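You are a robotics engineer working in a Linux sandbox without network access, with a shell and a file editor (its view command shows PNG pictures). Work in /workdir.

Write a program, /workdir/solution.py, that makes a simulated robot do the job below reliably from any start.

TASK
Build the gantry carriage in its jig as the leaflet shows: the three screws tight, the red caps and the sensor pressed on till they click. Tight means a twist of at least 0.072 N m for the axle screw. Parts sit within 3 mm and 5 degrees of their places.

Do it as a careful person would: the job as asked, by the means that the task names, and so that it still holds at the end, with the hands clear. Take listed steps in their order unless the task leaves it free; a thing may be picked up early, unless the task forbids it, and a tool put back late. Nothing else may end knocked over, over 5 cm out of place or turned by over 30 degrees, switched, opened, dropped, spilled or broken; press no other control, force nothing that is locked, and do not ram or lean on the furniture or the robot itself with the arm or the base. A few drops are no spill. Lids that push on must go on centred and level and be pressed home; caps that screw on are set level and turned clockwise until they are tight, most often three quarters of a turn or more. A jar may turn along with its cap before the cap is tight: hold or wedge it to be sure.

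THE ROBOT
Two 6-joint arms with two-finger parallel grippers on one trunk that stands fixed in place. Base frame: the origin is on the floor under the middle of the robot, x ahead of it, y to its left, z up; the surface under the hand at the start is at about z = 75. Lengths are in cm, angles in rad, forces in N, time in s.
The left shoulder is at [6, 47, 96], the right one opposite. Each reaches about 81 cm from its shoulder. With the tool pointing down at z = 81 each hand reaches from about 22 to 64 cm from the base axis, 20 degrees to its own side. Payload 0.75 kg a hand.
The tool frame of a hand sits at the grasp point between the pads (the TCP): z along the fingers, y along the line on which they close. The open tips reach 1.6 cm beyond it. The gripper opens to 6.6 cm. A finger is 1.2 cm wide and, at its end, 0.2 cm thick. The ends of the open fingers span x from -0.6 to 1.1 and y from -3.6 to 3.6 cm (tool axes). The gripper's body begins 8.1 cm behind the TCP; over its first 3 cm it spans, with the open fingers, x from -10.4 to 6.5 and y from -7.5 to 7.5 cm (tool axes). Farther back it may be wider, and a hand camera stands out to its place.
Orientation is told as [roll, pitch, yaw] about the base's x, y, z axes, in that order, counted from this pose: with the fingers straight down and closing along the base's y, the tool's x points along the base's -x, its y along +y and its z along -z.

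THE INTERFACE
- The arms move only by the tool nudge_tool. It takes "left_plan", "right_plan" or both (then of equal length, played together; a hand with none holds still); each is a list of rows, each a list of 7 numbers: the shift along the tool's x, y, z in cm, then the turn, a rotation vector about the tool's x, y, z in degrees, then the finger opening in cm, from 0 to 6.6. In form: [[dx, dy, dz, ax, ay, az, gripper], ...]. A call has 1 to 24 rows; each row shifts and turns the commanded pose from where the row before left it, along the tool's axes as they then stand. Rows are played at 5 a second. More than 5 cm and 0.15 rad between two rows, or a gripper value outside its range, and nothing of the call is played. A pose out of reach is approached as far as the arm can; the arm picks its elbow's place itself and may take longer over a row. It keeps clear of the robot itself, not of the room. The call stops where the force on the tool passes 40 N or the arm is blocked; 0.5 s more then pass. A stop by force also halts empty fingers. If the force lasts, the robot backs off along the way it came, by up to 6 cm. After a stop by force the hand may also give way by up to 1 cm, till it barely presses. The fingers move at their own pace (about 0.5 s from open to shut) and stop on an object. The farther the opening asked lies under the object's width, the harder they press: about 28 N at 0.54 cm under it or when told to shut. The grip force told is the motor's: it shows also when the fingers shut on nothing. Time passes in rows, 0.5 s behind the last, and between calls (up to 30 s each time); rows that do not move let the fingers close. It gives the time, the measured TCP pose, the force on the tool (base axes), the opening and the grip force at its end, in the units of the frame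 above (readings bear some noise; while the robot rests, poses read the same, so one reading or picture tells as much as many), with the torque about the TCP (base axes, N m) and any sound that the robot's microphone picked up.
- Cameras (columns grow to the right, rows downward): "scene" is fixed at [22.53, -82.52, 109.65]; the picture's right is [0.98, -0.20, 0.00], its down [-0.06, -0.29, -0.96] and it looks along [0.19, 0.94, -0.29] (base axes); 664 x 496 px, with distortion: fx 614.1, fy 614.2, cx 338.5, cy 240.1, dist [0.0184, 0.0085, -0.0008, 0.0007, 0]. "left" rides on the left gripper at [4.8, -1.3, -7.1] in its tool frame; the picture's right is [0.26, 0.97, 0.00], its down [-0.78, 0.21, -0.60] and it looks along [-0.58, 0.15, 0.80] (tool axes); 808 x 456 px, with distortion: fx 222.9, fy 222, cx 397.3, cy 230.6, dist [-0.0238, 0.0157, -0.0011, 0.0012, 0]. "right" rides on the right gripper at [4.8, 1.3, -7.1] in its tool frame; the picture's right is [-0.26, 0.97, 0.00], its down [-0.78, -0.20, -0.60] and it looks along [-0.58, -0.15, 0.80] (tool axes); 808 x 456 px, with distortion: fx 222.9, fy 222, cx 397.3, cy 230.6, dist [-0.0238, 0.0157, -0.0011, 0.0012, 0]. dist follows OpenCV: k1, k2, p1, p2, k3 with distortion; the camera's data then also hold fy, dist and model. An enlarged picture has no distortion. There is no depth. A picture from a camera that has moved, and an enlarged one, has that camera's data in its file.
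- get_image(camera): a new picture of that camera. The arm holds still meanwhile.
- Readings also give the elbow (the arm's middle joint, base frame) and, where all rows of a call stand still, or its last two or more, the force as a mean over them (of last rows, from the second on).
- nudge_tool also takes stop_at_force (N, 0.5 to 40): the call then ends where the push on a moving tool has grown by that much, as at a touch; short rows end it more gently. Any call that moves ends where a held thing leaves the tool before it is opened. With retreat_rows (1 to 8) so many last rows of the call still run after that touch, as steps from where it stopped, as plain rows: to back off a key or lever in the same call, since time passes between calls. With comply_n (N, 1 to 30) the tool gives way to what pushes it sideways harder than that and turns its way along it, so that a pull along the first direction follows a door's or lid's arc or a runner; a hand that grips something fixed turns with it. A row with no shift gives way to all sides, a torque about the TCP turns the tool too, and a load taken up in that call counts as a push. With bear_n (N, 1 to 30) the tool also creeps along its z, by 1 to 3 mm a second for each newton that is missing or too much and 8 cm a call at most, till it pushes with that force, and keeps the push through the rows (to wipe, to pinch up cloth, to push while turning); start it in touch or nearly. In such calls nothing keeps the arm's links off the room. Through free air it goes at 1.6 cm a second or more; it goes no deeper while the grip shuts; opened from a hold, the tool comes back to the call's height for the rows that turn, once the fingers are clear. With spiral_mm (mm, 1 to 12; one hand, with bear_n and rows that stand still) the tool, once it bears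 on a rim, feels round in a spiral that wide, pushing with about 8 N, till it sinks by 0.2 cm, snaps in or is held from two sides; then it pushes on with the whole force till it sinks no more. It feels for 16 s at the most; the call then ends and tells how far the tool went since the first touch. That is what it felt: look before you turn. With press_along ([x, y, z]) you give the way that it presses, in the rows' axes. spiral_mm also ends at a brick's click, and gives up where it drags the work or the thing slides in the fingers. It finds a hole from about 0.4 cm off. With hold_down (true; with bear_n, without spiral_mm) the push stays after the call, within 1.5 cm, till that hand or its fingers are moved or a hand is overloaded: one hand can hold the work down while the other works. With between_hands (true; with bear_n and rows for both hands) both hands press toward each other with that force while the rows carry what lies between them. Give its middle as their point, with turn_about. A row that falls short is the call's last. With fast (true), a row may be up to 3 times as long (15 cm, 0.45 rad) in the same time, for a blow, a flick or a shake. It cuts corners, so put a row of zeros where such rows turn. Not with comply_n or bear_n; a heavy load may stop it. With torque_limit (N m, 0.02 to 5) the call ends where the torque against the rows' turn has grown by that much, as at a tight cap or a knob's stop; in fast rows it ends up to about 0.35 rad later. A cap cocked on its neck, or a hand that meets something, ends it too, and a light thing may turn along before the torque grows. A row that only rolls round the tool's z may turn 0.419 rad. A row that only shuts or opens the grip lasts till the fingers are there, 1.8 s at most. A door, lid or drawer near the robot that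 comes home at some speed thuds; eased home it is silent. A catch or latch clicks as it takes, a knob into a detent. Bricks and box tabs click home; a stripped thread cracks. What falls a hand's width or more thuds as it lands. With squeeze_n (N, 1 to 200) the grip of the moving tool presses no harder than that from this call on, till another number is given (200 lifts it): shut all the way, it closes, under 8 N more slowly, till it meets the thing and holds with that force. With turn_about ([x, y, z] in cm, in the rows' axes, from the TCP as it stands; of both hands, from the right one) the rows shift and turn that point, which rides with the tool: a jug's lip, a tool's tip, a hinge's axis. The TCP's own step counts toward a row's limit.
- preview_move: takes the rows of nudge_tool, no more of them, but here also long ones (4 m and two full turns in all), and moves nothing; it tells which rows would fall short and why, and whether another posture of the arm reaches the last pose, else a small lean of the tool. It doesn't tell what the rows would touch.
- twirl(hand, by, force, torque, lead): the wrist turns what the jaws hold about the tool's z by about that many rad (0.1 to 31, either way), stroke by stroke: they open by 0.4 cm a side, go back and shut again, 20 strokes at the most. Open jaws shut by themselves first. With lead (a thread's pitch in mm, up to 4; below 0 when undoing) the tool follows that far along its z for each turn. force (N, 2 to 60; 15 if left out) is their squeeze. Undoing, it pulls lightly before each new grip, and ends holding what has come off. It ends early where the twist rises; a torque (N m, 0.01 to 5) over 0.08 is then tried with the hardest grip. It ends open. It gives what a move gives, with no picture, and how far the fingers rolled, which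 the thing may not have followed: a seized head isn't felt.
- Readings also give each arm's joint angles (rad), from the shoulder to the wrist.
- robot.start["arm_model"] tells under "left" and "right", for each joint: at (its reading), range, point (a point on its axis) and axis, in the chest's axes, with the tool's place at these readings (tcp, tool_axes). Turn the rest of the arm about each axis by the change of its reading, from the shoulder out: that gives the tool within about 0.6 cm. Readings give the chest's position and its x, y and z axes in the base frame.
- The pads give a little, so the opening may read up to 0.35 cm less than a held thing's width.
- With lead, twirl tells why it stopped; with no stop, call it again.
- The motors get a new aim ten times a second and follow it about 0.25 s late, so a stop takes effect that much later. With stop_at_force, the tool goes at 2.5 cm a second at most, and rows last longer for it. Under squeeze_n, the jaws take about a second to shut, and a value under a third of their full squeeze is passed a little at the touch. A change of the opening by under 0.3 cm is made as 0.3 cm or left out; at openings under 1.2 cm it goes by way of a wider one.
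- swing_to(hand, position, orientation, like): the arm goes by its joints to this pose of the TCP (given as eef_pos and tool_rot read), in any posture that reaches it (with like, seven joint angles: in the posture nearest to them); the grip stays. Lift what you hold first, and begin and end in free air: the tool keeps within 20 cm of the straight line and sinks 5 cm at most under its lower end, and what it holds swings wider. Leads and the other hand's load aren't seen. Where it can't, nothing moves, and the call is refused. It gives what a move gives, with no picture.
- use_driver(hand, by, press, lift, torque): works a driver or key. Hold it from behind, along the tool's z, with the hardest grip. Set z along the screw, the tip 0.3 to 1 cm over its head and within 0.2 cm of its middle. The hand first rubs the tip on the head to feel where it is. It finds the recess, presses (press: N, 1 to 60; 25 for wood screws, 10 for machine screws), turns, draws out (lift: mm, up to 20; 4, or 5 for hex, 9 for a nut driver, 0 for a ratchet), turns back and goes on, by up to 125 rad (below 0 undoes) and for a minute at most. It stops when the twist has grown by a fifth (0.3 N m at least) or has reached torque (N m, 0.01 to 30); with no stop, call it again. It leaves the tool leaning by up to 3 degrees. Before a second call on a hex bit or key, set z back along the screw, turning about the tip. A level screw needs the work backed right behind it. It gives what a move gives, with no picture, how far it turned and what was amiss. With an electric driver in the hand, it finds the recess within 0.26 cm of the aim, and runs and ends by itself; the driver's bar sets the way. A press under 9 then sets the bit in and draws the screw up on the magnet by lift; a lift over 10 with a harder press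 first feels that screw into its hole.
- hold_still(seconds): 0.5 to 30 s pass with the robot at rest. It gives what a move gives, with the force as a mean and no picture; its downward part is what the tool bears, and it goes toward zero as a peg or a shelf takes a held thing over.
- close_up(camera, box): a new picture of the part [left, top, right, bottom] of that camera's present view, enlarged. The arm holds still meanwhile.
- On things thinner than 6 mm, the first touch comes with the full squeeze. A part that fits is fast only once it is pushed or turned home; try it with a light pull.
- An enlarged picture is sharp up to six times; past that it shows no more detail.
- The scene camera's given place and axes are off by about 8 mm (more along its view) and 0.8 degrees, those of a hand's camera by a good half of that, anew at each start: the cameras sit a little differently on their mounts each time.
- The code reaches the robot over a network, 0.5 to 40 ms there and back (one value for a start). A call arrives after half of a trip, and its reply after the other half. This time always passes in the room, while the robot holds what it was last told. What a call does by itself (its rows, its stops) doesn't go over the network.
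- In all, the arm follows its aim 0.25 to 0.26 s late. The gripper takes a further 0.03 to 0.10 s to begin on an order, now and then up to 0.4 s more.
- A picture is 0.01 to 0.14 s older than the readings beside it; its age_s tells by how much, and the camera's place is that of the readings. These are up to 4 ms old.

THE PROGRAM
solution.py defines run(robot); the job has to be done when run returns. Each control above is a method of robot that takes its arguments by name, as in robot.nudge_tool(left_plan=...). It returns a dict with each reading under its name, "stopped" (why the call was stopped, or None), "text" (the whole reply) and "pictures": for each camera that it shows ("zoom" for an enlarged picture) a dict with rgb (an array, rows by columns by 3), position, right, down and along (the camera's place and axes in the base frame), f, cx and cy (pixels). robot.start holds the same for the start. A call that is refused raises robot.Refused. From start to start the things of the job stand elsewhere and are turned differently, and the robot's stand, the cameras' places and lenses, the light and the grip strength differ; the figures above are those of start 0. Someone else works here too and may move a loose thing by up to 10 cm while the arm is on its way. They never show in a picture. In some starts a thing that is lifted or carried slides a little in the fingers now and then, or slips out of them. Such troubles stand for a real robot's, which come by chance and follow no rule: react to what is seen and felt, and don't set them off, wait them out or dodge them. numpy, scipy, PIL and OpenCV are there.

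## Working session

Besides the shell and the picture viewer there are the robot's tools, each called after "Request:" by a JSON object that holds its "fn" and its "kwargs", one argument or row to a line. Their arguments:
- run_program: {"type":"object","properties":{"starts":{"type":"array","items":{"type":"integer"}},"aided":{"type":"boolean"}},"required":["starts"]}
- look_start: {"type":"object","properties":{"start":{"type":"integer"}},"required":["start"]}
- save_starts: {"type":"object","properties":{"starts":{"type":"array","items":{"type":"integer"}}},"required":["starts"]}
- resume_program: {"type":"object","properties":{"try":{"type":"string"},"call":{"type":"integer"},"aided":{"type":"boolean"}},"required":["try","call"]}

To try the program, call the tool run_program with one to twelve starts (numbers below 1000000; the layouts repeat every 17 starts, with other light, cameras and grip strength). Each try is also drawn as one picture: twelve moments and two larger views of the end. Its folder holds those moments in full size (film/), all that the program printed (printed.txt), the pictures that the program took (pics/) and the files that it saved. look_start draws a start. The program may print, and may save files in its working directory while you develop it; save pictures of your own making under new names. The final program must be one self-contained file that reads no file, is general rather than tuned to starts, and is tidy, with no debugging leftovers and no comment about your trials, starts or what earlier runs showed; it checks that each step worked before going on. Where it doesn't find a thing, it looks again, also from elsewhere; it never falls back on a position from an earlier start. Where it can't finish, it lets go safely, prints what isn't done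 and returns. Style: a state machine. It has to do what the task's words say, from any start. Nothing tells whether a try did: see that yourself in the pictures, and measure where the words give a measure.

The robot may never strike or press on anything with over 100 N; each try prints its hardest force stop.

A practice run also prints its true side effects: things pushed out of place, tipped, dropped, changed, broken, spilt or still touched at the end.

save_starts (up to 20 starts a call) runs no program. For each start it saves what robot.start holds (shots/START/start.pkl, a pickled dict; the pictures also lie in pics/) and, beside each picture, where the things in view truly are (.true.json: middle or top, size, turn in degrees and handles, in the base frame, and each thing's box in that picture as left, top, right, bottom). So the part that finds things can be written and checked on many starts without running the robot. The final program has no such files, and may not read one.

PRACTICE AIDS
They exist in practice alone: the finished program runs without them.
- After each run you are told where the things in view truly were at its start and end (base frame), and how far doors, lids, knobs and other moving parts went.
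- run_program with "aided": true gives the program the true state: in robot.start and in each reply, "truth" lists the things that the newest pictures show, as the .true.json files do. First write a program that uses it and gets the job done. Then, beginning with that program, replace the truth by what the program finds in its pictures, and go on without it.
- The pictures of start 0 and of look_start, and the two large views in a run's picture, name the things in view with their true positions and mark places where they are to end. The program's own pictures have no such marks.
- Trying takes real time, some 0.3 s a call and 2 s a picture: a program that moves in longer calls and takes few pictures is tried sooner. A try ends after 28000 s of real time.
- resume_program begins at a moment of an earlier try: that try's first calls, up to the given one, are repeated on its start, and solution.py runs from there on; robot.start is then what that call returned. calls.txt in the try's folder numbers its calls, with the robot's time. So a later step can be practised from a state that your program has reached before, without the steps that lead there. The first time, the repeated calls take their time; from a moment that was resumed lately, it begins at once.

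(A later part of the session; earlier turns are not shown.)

Request:
{"fn": "run_program", "kwargs": {
  "starts": [119,120,121,122,123,124,125,126,131,132,134,135]
}}

```text
start 119: the program ran to its end; ended at 1498 s after 1267 calls; force stops 1, the hardest at 40 N; side effects: none; picture: runs/050_start119/film.png
truly, at the start (base frame, cm): round spacer middle [55.0, -5.9, 75.5], turned -25.0 degrees; round spacer middle [23.6, 1.4, 75.5], turned 62.0 degrees; hexagon spacer middle [45.6, 23.1, 75.5], turned 127.0 degrees; round spacer middle [52.0, 10.8, 75.5], turned 9.0 degrees; round spacer middle [37.6, 21.7, 75.5], turned -128.0 degrees; hexagon spacer middle [37.7, 13.6, 75.5], turned -111.0 degrees; guide wheel middle [56.5, -0.2, 75.5], turned 72.0 degrees; guide wheel middle [54.5, 32.7, 75.5], turned 161.0 degrees; guide wheel middle [34.5, 42.1, 75.5], turned 52.0 degrees; tool plate middle [28.4, 22.1, 76.6], turned -91.0 degrees; belt idler middle [32.5, -26.4, 75.7], turned -123.0 degrees; belt idler middle [36.9, -11.9, 75.7], turned 161.0 degrees; axle screw middle [49.8, -12.3, 75.3], turned -17.0 degrees; axle screw middle [31.9, -10.8, 75.3], turned 104.0 degrees; axle screw middle [27.5, -23.8, 75.3], turned -41.0 degrees; idler cap middle [46.5, 17.0, 75.5], turned 5.0 degrees
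truly, at the end (base frame, cm): round spacer middle [43.1, -3.4, 76.9], turned -120.0 degrees; hexagon spacer middle [35.9, 0.8, 76.9], turned 30.0 degrees; guide wheel middle [35.8, 0.8, 77.9], turned -8.0 degrees; guide wheel middle [43.1, -3.4, 77.9], turned -113.0 degrees; guide wheel middle [43.0, 5.0, 77.9], turned 117.0 degrees; tool plate middle [39.4, 0.8, 81.0], turned -90.0 degrees; belt idler middle [37.4, 4.7, 81.1], turned 114.0 degrees; belt idler middle [37.4, -3.0, 81.1], turned -3.0 degrees; axle screw middle [35.9, 0.8, 79.8], turned 168.0 degrees; axle screw middle [43.1, 5.0, 79.8], turned 59.0 degrees; axle screw middle [43.1, -3.4, 79.8], turned -132.0 degrees; idler cap middle [46.5, 17.0, 75.5], turned 5.0 degrees; idler cap middle [35.0, -35.3, 75.5], turned 151.0 degrees; home sensor middle [43.2, 0.8, 81.3], turned 89.0 degrees; cross screwdriver middle [51.5, -28.3, 85.1], turned -90.0 degrees; electric cross screwdriver middle [51.4, -19.9, 90.9], turned -90.0 degrees
left 3 DONE calls 1267 cpu 65 wall 3494 recov 1 | way [[29.0, -45.0, 106.0], [29.0, -45.0, 103.0], [29.0, -45.0, 103.0]] 3.5

start 120: the program ran to its end; ended at 893 s after 773 calls; force stops 1, the hardest at 40 N; side effects: none; picture: runs/050_start120/film.png
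truly, at the start (base frame, cm): round spacer middle [56.6, -11.3, 75.5], turned -157.0 degrees; round spacer middle [48.6, 5.7, 75.5], turned -23.0 degrees; hexagon spacer middle [26.3, 7.6, 75.5], turned -156.0 degrees; round spacer middle [44.8, 8.4, 75.5], turned -116.0 degrees; round spacer middle [57.2, 21.8, 75.5], turned 110.0 degrees; hexagon spacer middle [23.3, 32.0, 75.5], turned 80.0 degrees; guide wheel middle [43.5, 17.9, 75.5], turned 2.0 degrees; guide wheel middle [47.1, 33.9, 75.5], turned 137.0 degrees; guide wheel middle [46.7, 26.5, 75.5], turned 69.0 degrees; tool plate middle [28.1, 19.3, 76.6], turned 100.0 degrees; belt idler middle [50.4, -6.6, 75.7], turned 178.0 degrees; belt idler middle [36.7, -23.1, 75.7], turned 5.0 degrees; axle screw middle [24.9, -8.2, 75.3], turned 51.0 degrees; axle screw middle [35.2, -27.6, 75.3], turned -51.0 degrees; axle screw middle [22.2, -25.2, 75.3], turned -165.0 degrees; idler cap middle [32.5, -31.6, 75.5], turned -165.0 degrees
truly, at the end (base frame, cm): round spacer middle [43.1, -8.5, 76.9], turned 154.0 degrees; hexagon spacer middle [35.9, -4.2, 76.9], turned 30.0 degrees; guide wheel middle [35.9, -4.2, 77.9], turned -176.0 degrees; guide wheel middle [43.1, -8.5, 77.9], turned 161.0 degrees; tool plate middle [39.5, -4.2, 81.0], turned -90.0 degrees; belt idler middle [50.4, -6.6, 75.7], turned 178.0 degrees; belt idler middle [36.7, -23.1, 75.7], turned 5.0 degrees; axle screw middle [43.1, -8.5, 80.2], turned 40.0 degrees; axle screw middle [43.1, -0.1, 80.1], turned 8.0 degrees; axle screw middle [22.2, -25.2, 75.3], turned -165.0 degrees; idler cap middle [32.5, -31.6, 75.5], turned -165.0 degrees; idler cap middle [23.7, -4.1, 75.5], turned -1.0 degrees; home sensor middle [37.5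, -16.8, 75.8], turned -90.0 degrees; cross screwdriver middle [51.5, -33.3, 85.1], turned -90.0 degrees; electric cross screwdriver middle [51.4, -25.0, 90.9], turned -90.0 degrees; way bar (green end pushed in: it drives in; red: o middle [50.9, -25.0, 85.8], slid to 0.5 (shut -0.5, open 0.5)
truly, parts that move: way bar (green end pushed in: it drives in; red: o slides from -5 (shut) to 5 (open) mm: 5 at the start, 5 to 5 on the way, 5 at the end
left 10 DONE calls 773 cpu 73 wall 1546 recov 14 | way [[24.0, -22.0, 113.0], [29.0, -45.0, 103.0], [29.0, -45.0, 103.0]] 3.5

start 121: the program ran to its end; ended at 1611 s after 1352 calls; force stops 0; side effects: none; picture: runs/050_start121/film.png
truly, at the start (base frame, cm): round spacer middle [55.0, -9.8, 75.5], turned -167.0 degrees; round spacer middle [36.2, 18.0, 75.5], turned -166.0 degrees; hexagon spacer middle [56.2, 35.3, 75.5], turned -36.0 degrees; round spacer middle [23.7, 3.4, 75.5], turned 50.0 degrees; round spacer middle [31.9, 33.6, 75.5], turned -17.0 degrees; hexagon spacer middle [37.5, 13.9, 75.5], turned -122.0 degrees; guide wheel middle [39.7, 34.4, 75.5], turned -7.0 degrees; guide wheel middle [49.7, 6.4, 75.5], turned -130.0 degrees; guide wheel middle [46.5, 40.2, 75.5], turned -69.0 degrees; tool plate middle [25.4, 20.8, 76.6], turned -90.0 degrees; belt idler middle [22.4, -1.6, 75.7], turned -159.0 degrees; belt idler middle [29.6, 2.6, 75.7], turned -78.0 degrees; axle screw middle [51.9, -1.2, 75.3], turned 75.0 degrees; axle screw middle [31.7, -13.7, 75.3], turned 178.0 degrees; axle screw middle [26.0, -4.1, 75.3], turned 149.0 degrees; idler cap middle [59.1, -3.3, 75.5], turned -58.0 degrees
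truly, at the end (base frame, cm): round spacer middle [43.1, 5.0, 76.9], turned -50.0 degrees; round spacer middle [43.0, 5.0, 79.0], turned 90.0 degrees; hexagon spacer middle [35.8, 0.8, 76.9], turned 150.0 degrees; guide wheel middle [43.0, 5.0, 77.9], turned 71.0 degrees; guide wheel middle [35.8, 0.8, 77.9], turned 88.0 degrees; guide wheel middle [43.0, -3.4, 77.9], turned 48.0 degrees; tool plate middle [39.4, 0.8, 81.0], turned -90.0 degrees; belt idler middle [37.5, -3.0, 81.1], turned 149.0 degrees; belt idler middle [37.4, 4.6, 81.1], turned -139.0 degrees; axle screw middle [35.9, 0.8, 79.8], turned -150.0 degrees; axle screw middle [43.1, 5.0, 79.8], turned 24.0 degrees; axle screw middle [43.1, -3.4, 79.8], turned -89.0 degrees; idler cap middle [59.1, -3.3, 75.5], turned -58.0 degrees; idler cap middle [33.4, -29.1, 75.5], turned 106.0 degrees; home sensor middle [57.8, 2.0, 75.8], turned 81.0 degrees; cross screwdriver middle [51.5, -28.3, 85.1], turned -90.0 degrees
left 3 DONE calls 1352 cpu 85 wall 3286 recov 0 | way [[29.0, -45.0, 106.0], [29.0, -45.0, 103.0], [29.0, -45.0, 103.0]] 3.5

start 122: the program ran to its end; ended at 662 s after 652 calls; force stops 0; side effects: none; picture: runs/050_start122/film.png
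truly, at the start (base frame, cm): round spacer middle [41.9, -12.4, 75.5], turned -148.0 degrees; round spacer middle [50.8, 17.1, 75.5], turned 27.0 degrees; hexagon spacer middle [63.4, 15.4, 75.5], turned -120.0 degrees; round spacer middle [55.9, -5.3, 75.5], turned -27.0 degrees; round spacer middle [36.8, 34.9, 75.5], turned -85.0 degrees; hexagon spacer middle [61.6, 26.5, 75.5], turned 136.0 degrees; guide wheel middle [61.3, -7.3, 75.5], turned -99.0 degrees; guide wheel middle [60.2, 34.4, 75.5], turned 3.0 degrees; guide wheel middle [60.3, 10.2, 75.5], turned 166.0 degrees; tool plate middle [40.2, 25.1, 76.6], turned -176.0 degrees; belt idler middle [35.2, -27.5, 75.7], turned 113.0 degrees; belt idler middle [60.7, 2.8, 75.7], turned -113.0 degrees; axle screw middle [31.1, 8.4, 75.3], turned -103.0 degrees; axle screw middle [37.1, -13.0, 75.3], turned -38.0 degrees; axle screw middle [42.2, -17.0, 75.3], turned 132.0 degrees; idler cap middle [51.0, -10.2, 75.5], turned 49.0 degrees
truly, at the end (base frame, cm): round spacer middle [41.9, -12.4, 75.5], turned -148.0 degrees; round spacer middle [48.1, 1.6, 76.9], turned 123.0 degrees; hexagon spacer middle [63.4, 15.4, 75.5], turned -120.0 degrees; round spacer middle [55.9, -5.3, 75.5], turned -27.0 degrees; round spacer middle [48.0, 10.0, 76.9], turned 13.0 degrees; hexagon spacer middle [40.9, 5.8, 76.9], turned -30.0 degrees; guide wheel middle [61.3, -7.3, 75.5], turned -99.0 degrees; guide wheel middle [48.1, 10.1, 77.9], turned 117.0 degrees; guide wheel middle [48.1, 1.6, 77.9], turned 128.0 degrees; tool plate middle [40.2, 25.1, 76.6], turned -176.0 degrees; belt idler middle [35.2, -27.5, 75.7], turned 113.0 degrees; belt idler middle [60.7, 2.8, 75.7], turned -113.0 degrees; axle screw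 middle [31.1, 8.4, 75.3], turned -103.0 degrees; axle screw middle [37.1, -13.0, 75.3], turned -38.0 degrees; axle screw middle [42.2, -17.0, 75.3], turned 132.0 degrees; idler cap middle [51.0, -10.2, 75.5], turned 49.0 degrees
left 19 DONE calls 652 cpu 32 wall 890 recov 0 | way [[29.0, -45.0, 106.0], [29.0, -45.0, 103.0], [29.0, -45.0, 103.0]] 3.5

start 123: the program ran to its end; ended at 1208 s after 1099 calls; force stops 0; side effects: none; picture: runs/050_start123/film.png
truly, at the start (base frame, cm): round spacer middle [56.0, 21.5, 75.5], turned 178.0 degrees; round spacer middle [58.3, 42.3, 75.5], turned -107.0 degrees; hexagon spacer middle [44.5, 22.1, 75.5], turned -97.0 degrees; round spacer middle [44.5, -6.2, 75.5], turned 132.0 degrees; round spacer middle [57.3, -3.7, 75.5], turned 3.0 degrees; hexagon spacer middle [60.5, 15.5, 75.5], turned 151.0 degrees; guide wheel middle [48.6, 36.4, 75.5], turned 68.0 degrees; guide wheel middle [58.5, 8.8, 75.5], turned -23.0 degrees; guide wheel middle [35.8, 42.3, 75.5], turned 124.0 degrees; tool plate middle [32.4, 27.2, 76.6], turned -111.0 degrees; belt idler middle [31.7, 13.0, 75.7], turned -14.0 degrees; belt idler middle [28.4, -4.6, 75.7], turned -25.0 degrees; axle screw middle [53.8, -6.3, 75.3], turned -5.0 degrees; axle screw middle [43.3, -24.9, 75.3], turned 144.0 degrees; axle screw middle [45.2, -5.0, 75.4], turned -166.0 degrees; idler cap middle [57.6, 1.0, 75.5], turned 9.0 degrees
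truly, at the end (base frame, cm): round spacer middle [48.1, 1.6, 76.9], turned -112.0 degrees; hexagon spacer middle [40.9, 5.8, 76.9], turned 151.0 degrees; hexagon spacer middle [40.9, 5.8, 79.0], turned 149.0 degrees; guide wheel middle [40.9, 5.8, 77.9], turned 136.0 degrees; guide wheel middle [48.0, 1.7, 77.9], turned -24.0 degrees; guide wheel middle [48.0, 10.1, 77.9], turned -11.0 degrees; tool plate middle [44.5, 5.9, 81.0], turned -90.0 degrees; belt idler middle [31.7, 13.0, 75.7], turned -14.0 degrees; belt idler middle [28.4, -4.6, 75.7], turned -25.0 degrees; axle screw middle [53.8, -6.3, 75.3], turned -5.0 degrees; axle screw middle [48.1, 10.0, 80.1], turned -96.0 degrees; axle screw middle [48.1, 1.6, 80.1], turned 47.0 degrees; idler cap middle [57.6, 1.0, 75.5], turned 9.0 degrees; idler cap middle [37.7, -20.3, 75.5], turned 157.0 degrees; home sensor middle [30.2, -11.2, 75.8], turned -17.0 degrees; cross screwdriver middle [56.5, -23.3, 85.1], turned -90.0 degrees
left 10 DONE calls 1099 cpu 66 wall 1729 recov 1 | way [[29.0, -45.0, 106.0], [29.0, -45.0, 103.0], [29.0, -45.0, 103.0]] 3.5

start 124: the program ran to its end; ended at 1437 s after 1263 calls; force stops 4, the hardest at 42 N; side effects: none; picture: runs/050_start124/film.png
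truly, at the start (base frame, cm): round spacer middle [54.5, 9.9, 75.5], turned -172.0 degrees; round spacer middle [38.7, 24.0, 75.5], turned 127.0 degrees; hexagon spacer middle [54.7, 28.6, 75.5], turned -93.0 degrees; round spacer middle [33.0, 23.4, 75.5], turned 75.0 degrees; round spacer middle [45.5, 48.4, 75.5], turned 26.0 degrees; hexagon spacer middle [60.6, 11.1, 75.5], turned -15.0 degrees; guide wheel middle [54.6, 22.1, 75.5], turned 176.0 degrees; guide wheel middle [54.6, 41.7, 75.5], turned 96.0 degrees; guide wheel middle [61.6, 46.2, 75.5], turned -10.0 degrees; tool plate middle [43.2, 33.9, 76.6], turned 22.0 degrees; belt idler middle [37.3, -0.9, 75.7], turned 73.0 degrees; belt idler middle [42.3, -2.9, 75.7], turned 56.0 degrees; axle screw middle [38.8, -23.8, 75.3], turned 98.0 degrees; axle screw middle [34.2, -17.0, 75.3], turned 122.0 degrees; axle screw middle [32.0, 13.7, 75.3], turned 82.0 degrees; idler cap middle [27.2, 7.5, 75.5], turned -118.0 degrees
truly, at the end (base frame, cm): round spacer middle [48.1, 15.0, 79.0], turned 78.0 degrees; hexagon spacer middle [40.9, 10.8, 76.9], turned -89.0 degrees; round spacer middle [48.1, 6.6, 76.9], turned -137.0 degrees; round spacer middle [48.1, 15.0, 76.9], turned -68.0 degrees; guide wheel middle [48.1, 6.6, 77.9], turned 14.0 degrees; guide wheel middle [48.1, 15.0, 77.9], turned 134.0 degrees; guide wheel middle [40.9, 10.8, 77.9], turned 164.0 degrees; tool plate middle [44.4, 10.8, 81.0], turned -90.0 degrees; belt idler middle [42.4, 14.6, 81.1], turned -166.0 degrees; belt idler middle [42.4, 7.0, 81.1], turned 98.0 degrees; axle screw middle [40.9, 10.8, 79.8], turned -107.0 degrees; axle screw middle [48.1, 6.6, 79.8], turned 66.0 degrees; axle screw middle [48.1, 15.0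, 79.8], turned 41.0 degrees; idler cap middle [27.2, 7.5, 75.5], turned -118.0 degrees; idler cap middle [31.5, 7.3, 75.5], turned -175.0 degrees; home sensor middle [48.2, 10.8, 81.3], turned 91.0 degrees
left 3 DONE calls 1263 cpu 63 wall 3471 recov 0 | way [[29.0, -45.0, 106.0], [29.0, -45.0, 103.0], [29.0, -45.0, 103.0]] 3.5

start 125: the program ran to its end; ended at 710 s after 667 calls; force stops 0; side effects: none; picture: runs/050_start125/film.png
truly, at the start (base frame, cm): round spacer middle [30.0, -1.2, 75.5], turned 79.0 degrees; round spacer middle [30.8, -7.9, 75.5], turned -163.0 degrees; hexagon spacer middle [60.8, 8.9, 75.5], turned -99.0 degrees; round spacer middle [37.6, -21.5, 75.5], turned -153.0 degrees; round spacer middle [53.1, 5.7, 75.5], turned 127.0 degrees; hexagon spacer middle [49.7, 35.9, 75.5], turned 32.0 degrees; guide wheel middle [41.7, 32.3, 75.5], turned 21.0 degrees; guide wheel middle [62.5, 15.7, 75.5], turned -15.0 degrees; guide wheel middle [54.6, 28.6, 75.5], turned 142.0 degrees; tool plate middle [36.4, 17.3, 76.6], turned 60.0 degrees; belt idler middle [40.3, -36.2, 75.7], turned -120.0 degrees; belt idler middle [38.9, -30.4, 75.7], turned -173.0 degrees; axle screw middle [54.6, -12.1, 75.3], turned 52.0 degrees; axle screw middle [59.2, -13.1, 75.3], turned 23.0 degrees; axle screw middle [61.6, -0.4, 75.3], turned -38.0 degrees; idler cap middle [56.7, -7.3, 75.5], turned 163.0 degrees
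truly, at the end (base frame, cm): round spacer middle [48.2, -8.5, 76.9], turned -61.0 degrees; hexagon spacer middle [40.9, -4.3, 79.0], turned -151.0 degrees; round spacer middle [48.1, -8.5, 79.0], turned -179.0 degrees; hexagon spacer middle [41.0, -4.3, 76.9], turned 150.0 degrees; guide wheel middle [40.9, -4.3, 77.9], turned 25.0 degrees; guide wheel middle [48.2, -8.5, 77.9], turned 46.0 degrees; tool plate middle [44.8, -5.0, 81.3], turned -90.0 degrees; belt idler middle [40.3, -36.2, 75.7], turned -120.0 degrees; belt idler middle [38.9, -30.4, 75.7], turned -173.0 degrees; axle screw middle [54.6, -12.1, 75.3], turned 52.0 degrees; axle screw middle [59.2, -13.1, 75.3], turned 23.0 degrees; axle screw middle [61.6, -0.4, 75.3], turned -38.0 degrees; idler cap middle [56.7, -7.3, 75.5], turned 163.0 degrees; idler cap middle [27.2, -11.1, 75.5], turned -127.0 degrees; home sensor middle [31.5, -16.5, 75.8], turned 109.0 degrees; cross screwdriver middle [56.5, -33.3, 85.1], turned -90.0 degrees
left 15 DONE calls 667 cpu 36 wall 1078 recov 13 | way [[29.0, -45.0, 106.0], [29.0, -45.0, 103.0], [29.0, -45.0, 103.0]] 3.5

start 126: the program ran to its end; ended at 674 s after 634 calls; force stops 0; side effects: none; picture: runs/050_start126/film.png
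truly, at the start (base frame, cm): round spacer middle [27.1, 2.2, 75.5], turned 119.0 degrees; round spacer middle [56.4, 29.0, 75.5], turned -1.0 degrees; hexagon spacer middle [52.9, 12.9, 75.5], turned -88.0 degrees; round spacer middle [56.9, 33.7, 75.5], turned -107.0 degrees; round spacer middle [48.8, 34.8, 75.5], turned -19.0 degrees; hexagon spacer middle [48.2, -4.6, 75.5], turned 109.0 degrees; guide wheel middle [52.4, 23.4, 75.5], turned 45.0 degrees; guide wheel middle [55.8, -8.0, 75.5], turned -102.0 degrees; guide wheel middle [39.8, 35.2, 75.5], turned 111.0 degrees; tool plate middle [35.1, 22.2, 76.6], turned -98.0 degrees; belt idler middle [28.1, 10.6, 75.7], turned 122.0 degrees; belt idler middle [50.1, -10.5, 75.7], turned 78.0 degrees; axle screw middle [57.2, 7.6, 75.3], turned -50.0 degrees; axle screw middle [28.8, -11.0, 75.3], turned -27.0 degrees; axle screw middle [40.6, -32.4, 75.3], turned 95.0 degrees; idler cap middle [23.5, 3.5, 75.5], turned 110.0 degrees
truly, at the end (base frame, cm): round spacer middle [43.5, -3.4, 77.5], turned -33.0 degrees; hexagon spacer middle [36.3, 0.8, 77.0], turned -28.0 degrees; guide wheel middle [43.4, -3.4, 78.5], turned -123.0 degrees; guide wheel middle [36.2, 0.8, 78.1], turned -103.0 degrees; guide wheel middle [43.3, 5.0, 78.5], turned -166.0 degrees; tool plate middle [39.9, 0.6, 81.7], turned -90.0 degrees; belt idler middle [28.1, 10.6, 75.7], turned 122.0 degrees; belt idler middle [50.1, -10.5, 75.7], turned 78.0 degrees; axle screw middle [57.2, 7.6, 75.3], turned -50.0 degrees; axle screw middle [28.8, -11.0, 75.3], turned -27.0 degrees; axle screw middle [40.6, -32.4, 75.3], turned 95.0 degrees; idler cap middle [23.5, 3.5, 75.5], turned 110.0 degrees; idler cap middle [36.4, -23.3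, 75.5], turned 18.0 degrees; home sensor middle [52.9, -0.2, 75.8], turned -173.0 degrees; cross screwdriver middle [51.5, -28.3, 85.1], turned -90.0 degrees; electric cross screwdriver middle [51.4, -19.9, 90.9], turned -90.0 degrees
left 15 DONE calls 634 cpu 38 wall 1063 recov 13 | way [[29.0, -45.0, 106.0], [29.0, -45.0, 103.0], [29.0, -45.0, 103.0]] 3.5

start 131: the program ran to its end; ended at 1470 s after 1245 calls; force stops 5, the hardest at 42 N; side effects: none; picture: runs/050_start131/film.png
truly, at the start (base frame, cm): round spacer middle [45.6, 31.6, 75.5], turned -162.0 degrees; round spacer middle [25.9, 2.5, 75.5], turned -40.0 degrees; hexagon spacer middle [52.6, 16.5, 75.5], turned -66.0 degrees; round spacer middle [39.1, 28.6, 75.5], turned -146.0 degrees; round spacer middle [47.9, -16.2, 75.5], turned 180.0 degrees; hexagon spacer middle [43.1, 25.1, 75.5], turned 66.0 degrees; guide wheel middle [52.5, -3.1, 75.5], turned -168.0 degrees; guide wheel middle [56.2, 3.1, 75.5], turned 18.0 degrees; guide wheel middle [39.3, 10.0, 75.5], turned -24.0 degrees; tool plate middle [27.5, 14.7, 76.6], turned -89.0 degrees; belt idler middle [33.4, -32.2, 75.7], turned 136.0 degrees; belt idler middle [27.5, -18.3, 75.7], turned -113.0 degrees; axle screw middle [35.0, -19.4, 75.3], turned -147.0 degrees; axle screw middle [52.5, -8.3, 75.3], turned 90.0 degrees; axle screw middle [48.5, -11.7, 75.3], turned 88.0 degrees; idler cap middle [56.7, -13.8, 75.5], turned -101.0 degrees
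truly, at the end (base frame, cm): round spacer middle [43.1, 0.0, 79.0], turned 60.0 degrees; round spacer middle [43.1, 0.0, 76.9], turned -33.0 degrees; hexagon spacer middle [35.9, -4.2, 76.9], turned -150.0 degrees; guide wheel middle [43.1, -8.4, 77.9], turned 104.0 degrees; guide wheel middle [35.9, -4.2, 77.9], turned 45.0 degrees; guide wheel middle [43.1, 0.0, 77.9], turned 173.0 degrees; tool plate middle [39.5, -4.2, 81.0], turned -90.0 degrees; belt idler middle [37.5, -0.4, 81.1], turned 38.0 degrees; belt idler middle [37.5, -8.0, 81.1], turned -85.0 degrees; axle screw middle [43.1, -8.4, 79.8], turned -121.0 degrees; axle screw middle [35.9, -4.2, 79.8], turned 88.0 degrees; axle screw middle [43.1, 0.0, 79.8], turned 101.0 degrees; idler cap middle [56.7, -13.8, 75.5], turned -101.0 degrees; idler cap middle [31.9, -27.5, 75.5], turned -122.0 degrees; home sensor middle [43.3, -4.2, 81.3], turned 89.0 degrees; electric cross screwdriver middle [51.4, -25.0, 90.9], turned -90.0 degrees
left 3 DONE calls 1245 cpu 67 wall 3329 recov 3 | way [[43.0, -11.0, 92.0], [29.0, -45.0, 103.0], [29.0, -45.0, 103.0]] 3.5

start 132: the program ran to its end; ended at 240 s after 211 calls; force stops 0; side effects: none; picture: runs/050_start132/film.png
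truly, at the start (base frame, cm): round spacer middle [56.9, 13.3, 75.5], turned -167.0 degrees; round spacer middle [56.9, -2.5, 75.5], turned 107.0 degrees; hexagon spacer middle [66.0, 27.9, 75.5], turned 15.0 degrees; round spacer middle [37.2, 29.5, 75.5], turned 96.0 degrees; round spacer middle [31.4, 0.8, 75.5], turned 110.0 degrees; hexagon spacer middle [46.2, 24.0, 75.5], turned -152.0 degrees; guide wheel middle [45.2, 15.2, 75.5], turned -58.0 degrees; guide wheel middle [39.2, 35.4, 75.5], turned 108.0 degrees; guide wheel middle [58.6, 18.7, 75.5], turned -82.0 degrees; tool plate middle [31.7, 14.9, 76.6], turned -92.0 degrees; belt idler middle [54.9, -10.5, 75.7], turned 103.0 degrees; belt idler middle [45.4, -37.0, 75.7], turned 162.0 degrees; axle screw middle [52.1, -15.0, 75.3], turned 30.0 degrees; axle screw middle [55.8, 4.5, 75.3], turned -52.0 degrees; axle screw middle [29.3, -15.7, 75.3], turned 170.0 degrees; idler cap middle [40.7, -37.1, 75.5], turned -43.0 degrees
truly, at the end (base frame, cm): round spacer middle [56.9, 13.3, 75.5], turned -167.0 degrees; round spacer middle [56.9, -2.5, 75.5], turned 107.0 degrees; hexagon spacer middle [66.0, 27.9, 75.5], turned 15.0 degrees; round spacer middle [37.2, 29.5, 75.5], turned 96.0 degrees; round spacer middle [31.4, 0.8, 75.5], turned 110.0 degrees; hexagon spacer middle [46.2, 24.0, 75.5], turned -152.0 degrees; guide wheel middle [45.2, 15.2, 75.5], turned -58.0 degrees; guide wheel middle [39.2, 35.4, 75.5], turned 108.0 degrees; guide wheel middle [58.6, 18.7, 75.5], turned -82.0 degrees; tool plate middle [31.7, 14.9, 76.6], turned -92.0 degrees; belt idler middle [54.9, -10.5, 75.7], turned 103.0 degrees; belt idler middle [45.4, -37.0, 75.7], turned 162.0 degrees; axle screw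 middle [52.1, -15.0, 75.3], turned 30.0 degrees; axle screw middle [55.8, 4.5, 75.3], turned -52.0 degrees; axle screw middle [29.3, -15.7, 75.3], turned 170.0 degrees; idler cap middle [40.7, -37.1, 75.5], turned -43.0 degrees
left 24 DONE calls 211 cpu 10 wall 281 recov 3 | PREPARE call 210 t 238.7 w 280

start 134: the program ran to its end; ended at 1454 s after 1264 calls; force stops 3, the hardest at 42 N; side effects: none; picture: runs/050_start134/film.png
truly, at the start (base frame, cm): round spacer middle [46.3, 6.6, 75.5], turned 81.0 degrees; round spacer middle [38.2, -16.2, 75.5], turned -166.0 degrees; hexagon spacer middle [27.1, 0.6, 75.5], turned -81.0 degrees; round spacer middle [41.1, 10.6, 75.5], turned 105.0 degrees; round spacer middle [27.3, 5.0, 75.5], turned 139.0 degrees; hexagon spacer middle [46.3, 11.0, 75.5], turned 16.0 degrees; guide wheel middle [26.5, -10.8, 75.5], turned -28.0 degrees; guide wheel middle [36.3, 34.8, 75.5], turned -108.0 degrees; guide wheel middle [46.7, 32.7, 75.5], turned 67.0 degrees; tool plate middle [28.2, 17.9, 76.6], turned -86.0 degrees; belt idler middle [50.9, -6.7, 75.7], turned 110.0 degrees; belt idler middle [32.0, -27.8, 75.7], turned -143.0 degrees; axle screw middle [23.1, -18.7, 75.3], turned -54.0 degrees; axle screw middle [39.1, -35.6, 75.3], turned -56.0 degrees; axle screw middle [39.2, -40.9, 75.3], turned 1.0 degrees; idler cap middle [53.9, -15.3, 75.5], turned 111.0 degrees
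truly, at the end (base frame, cm): guide wheel middle [43.1, -8.4, 77.9], turned 60.0 degrees; guide wheel middle [35.9, -4.2, 77.9], turned 76.0 degrees; guide wheel middle [43.1, 0.0, 77.9], turned -102.0 degrees; tool plate middle [39.5, -4.2, 81.0], turned -90.0 degrees; belt idler middle [37.5, -8.1, 81.1], turned -104.0 degrees; belt idler middle [37.4, -0.4, 81.1], turned 119.0 degrees; axle screw middle [35.9, -4.2, 79.8], turned 116.0 degrees; axle screw middle [43.1, -8.4, 79.8], turned -57.0 degrees; axle screw middle [43.1, 0.0, 79.8], turned -88.0 degrees; idler cap middle [53.9, -15.3, 75.5], turned 111.0 degrees; idler cap middle [37.3, -29.4, 75.5], turned 166.0 degrees; home sensor middle [43.3, -4.2, 81.3], turned -90.0 degrees; cross screwdriver middle [51.5, -33.3, 85.1], turned -90.0 degrees; electric cross screwdriver middle [51.4, -25.0, 90.9], turned -90.0 degrees; way bar (green end pushed in: it drives in; red: o middle [50.9, -25.0, 85.8], slid to 0.5 (shut -0.5, open 0.5); electric cross screwdriver shaft middle [51.5, -25.0, 80.5], turned to -0.0 degrees (shut 0.0, open 360.0)
truly, parts that move: way bar (green end pushed in: it drives in; red: o slides from -5 (shut) to 5 (open) mm: 5 at the start, 5 to 5 on the way, 5 at the end; electric cross screwdriver shaft turns from 0 (shut) to 360 (open) degrees: -0 at the start, -0 to -0 on the way, -0 at the end
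left 3 DONE calls 1264 cpu 62 wall 3389 recov 2 | way [[42.0, -4.0, 90.0], [29.0, -45.0, 103.0], [29.0, -45.0, 103.0]] 3.5

start 135: the program ran to its end; ended at 1049 s after 935 calls; force stops 0; side effects: none; picture: runs/050_start135/film.png
truly, at the start (base frame, cm): round spacer middle [47.5, 34.3, 75.5], turned -3.0 degrees; round spacer middle [41.5, 32.1, 75.5], turned -117.0 degrees; hexagon spacer middle [57.6, 23.7, 75.5], turned -85.0 degrees; round spacer middle [55.5, 32.9, 75.5], turned 65.0 degrees; round spacer middle [30.5, 36.2, 75.5], turned 46.0 degrees; hexagon spacer middle [53.2, 20.9, 75.5], turned -128.0 degrees; guide wheel middle [28.9, 13.8, 75.5], turned -173.0 degrees; guide wheel middle [57.5, 4.5, 75.5], turned -122.0 degrees; guide wheel middle [46.7, 18.4, 75.5], turned -160.0 degrees; tool plate middle [30.7, 24.7, 76.6], turned -91.0 degrees; belt idler middle [29.0, -31.0, 75.7], turned -83.0 degrees; belt idler middle [26.4, 3.2, 75.7], turned -70.0 degrees; axle screw middle [29.9, -10.5, 75.3], turned -41.0 degrees; axle screw middle [31.8, -18.2, 75.3], turned 83.0 degrees; axle screw middle [62.8, -3.7, 75.3], turned 88.0 degrees; idler cap middle [41.3, -26.8, 75.5], turned -132.0 degrees
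truly, at the end (base frame, cm): round spacer middle [48.1, 10.1, 79.0], turned -150.0 degrees; round spacer middle [48.1, 10.0, 76.9], turned 102.0 degrees; round spacer middle [48.1, 1.6, 76.9], turned 173.0 degrees; hexagon spacer middle [40.9, 5.8, 76.9], turned -150.0 degrees; guide wheel middle [48.1, 10.0, 77.9], turned -35.0 degrees; guide wheel middle [40.9, 5.8, 77.9], turned 161.0 degrees; guide wheel middle [48.1, 1.6, 77.9], turned -39.0 degrees; tool plate middle [44.5, 5.8, 81.0], turned -90.0 degrees; belt idler middle [29.0, -31.0, 75.7], turned -83.0 degrees; belt idler middle [26.4, 3.2, 75.7], turned -70.0 degrees; axle screw middle [48.1, 1.6, 80.1], turned -47.0 degrees; axle screw middle [48.1, 10.0, 80.1], turned -160.0 degrees; axle screw middle [62.8, -3.7, 75.3], turned 88.0 degrees; idler cap middle [41.3, -26.8, 75.5], turned -132.0 degrees; idler cap middle [42.6, -5.6, 75.7], turned -96.0 degrees; home sensor middle [42.0, -15.9, 75.8], turned 101.0 degrees
left 10 DONE calls 935 cpu 59 wall 1522 recov 1 | way [[29.0, -45.0, 106.0], [29.0, -45.0, 103.0], [29.0, -45.0, 103.0]] 3.5
```

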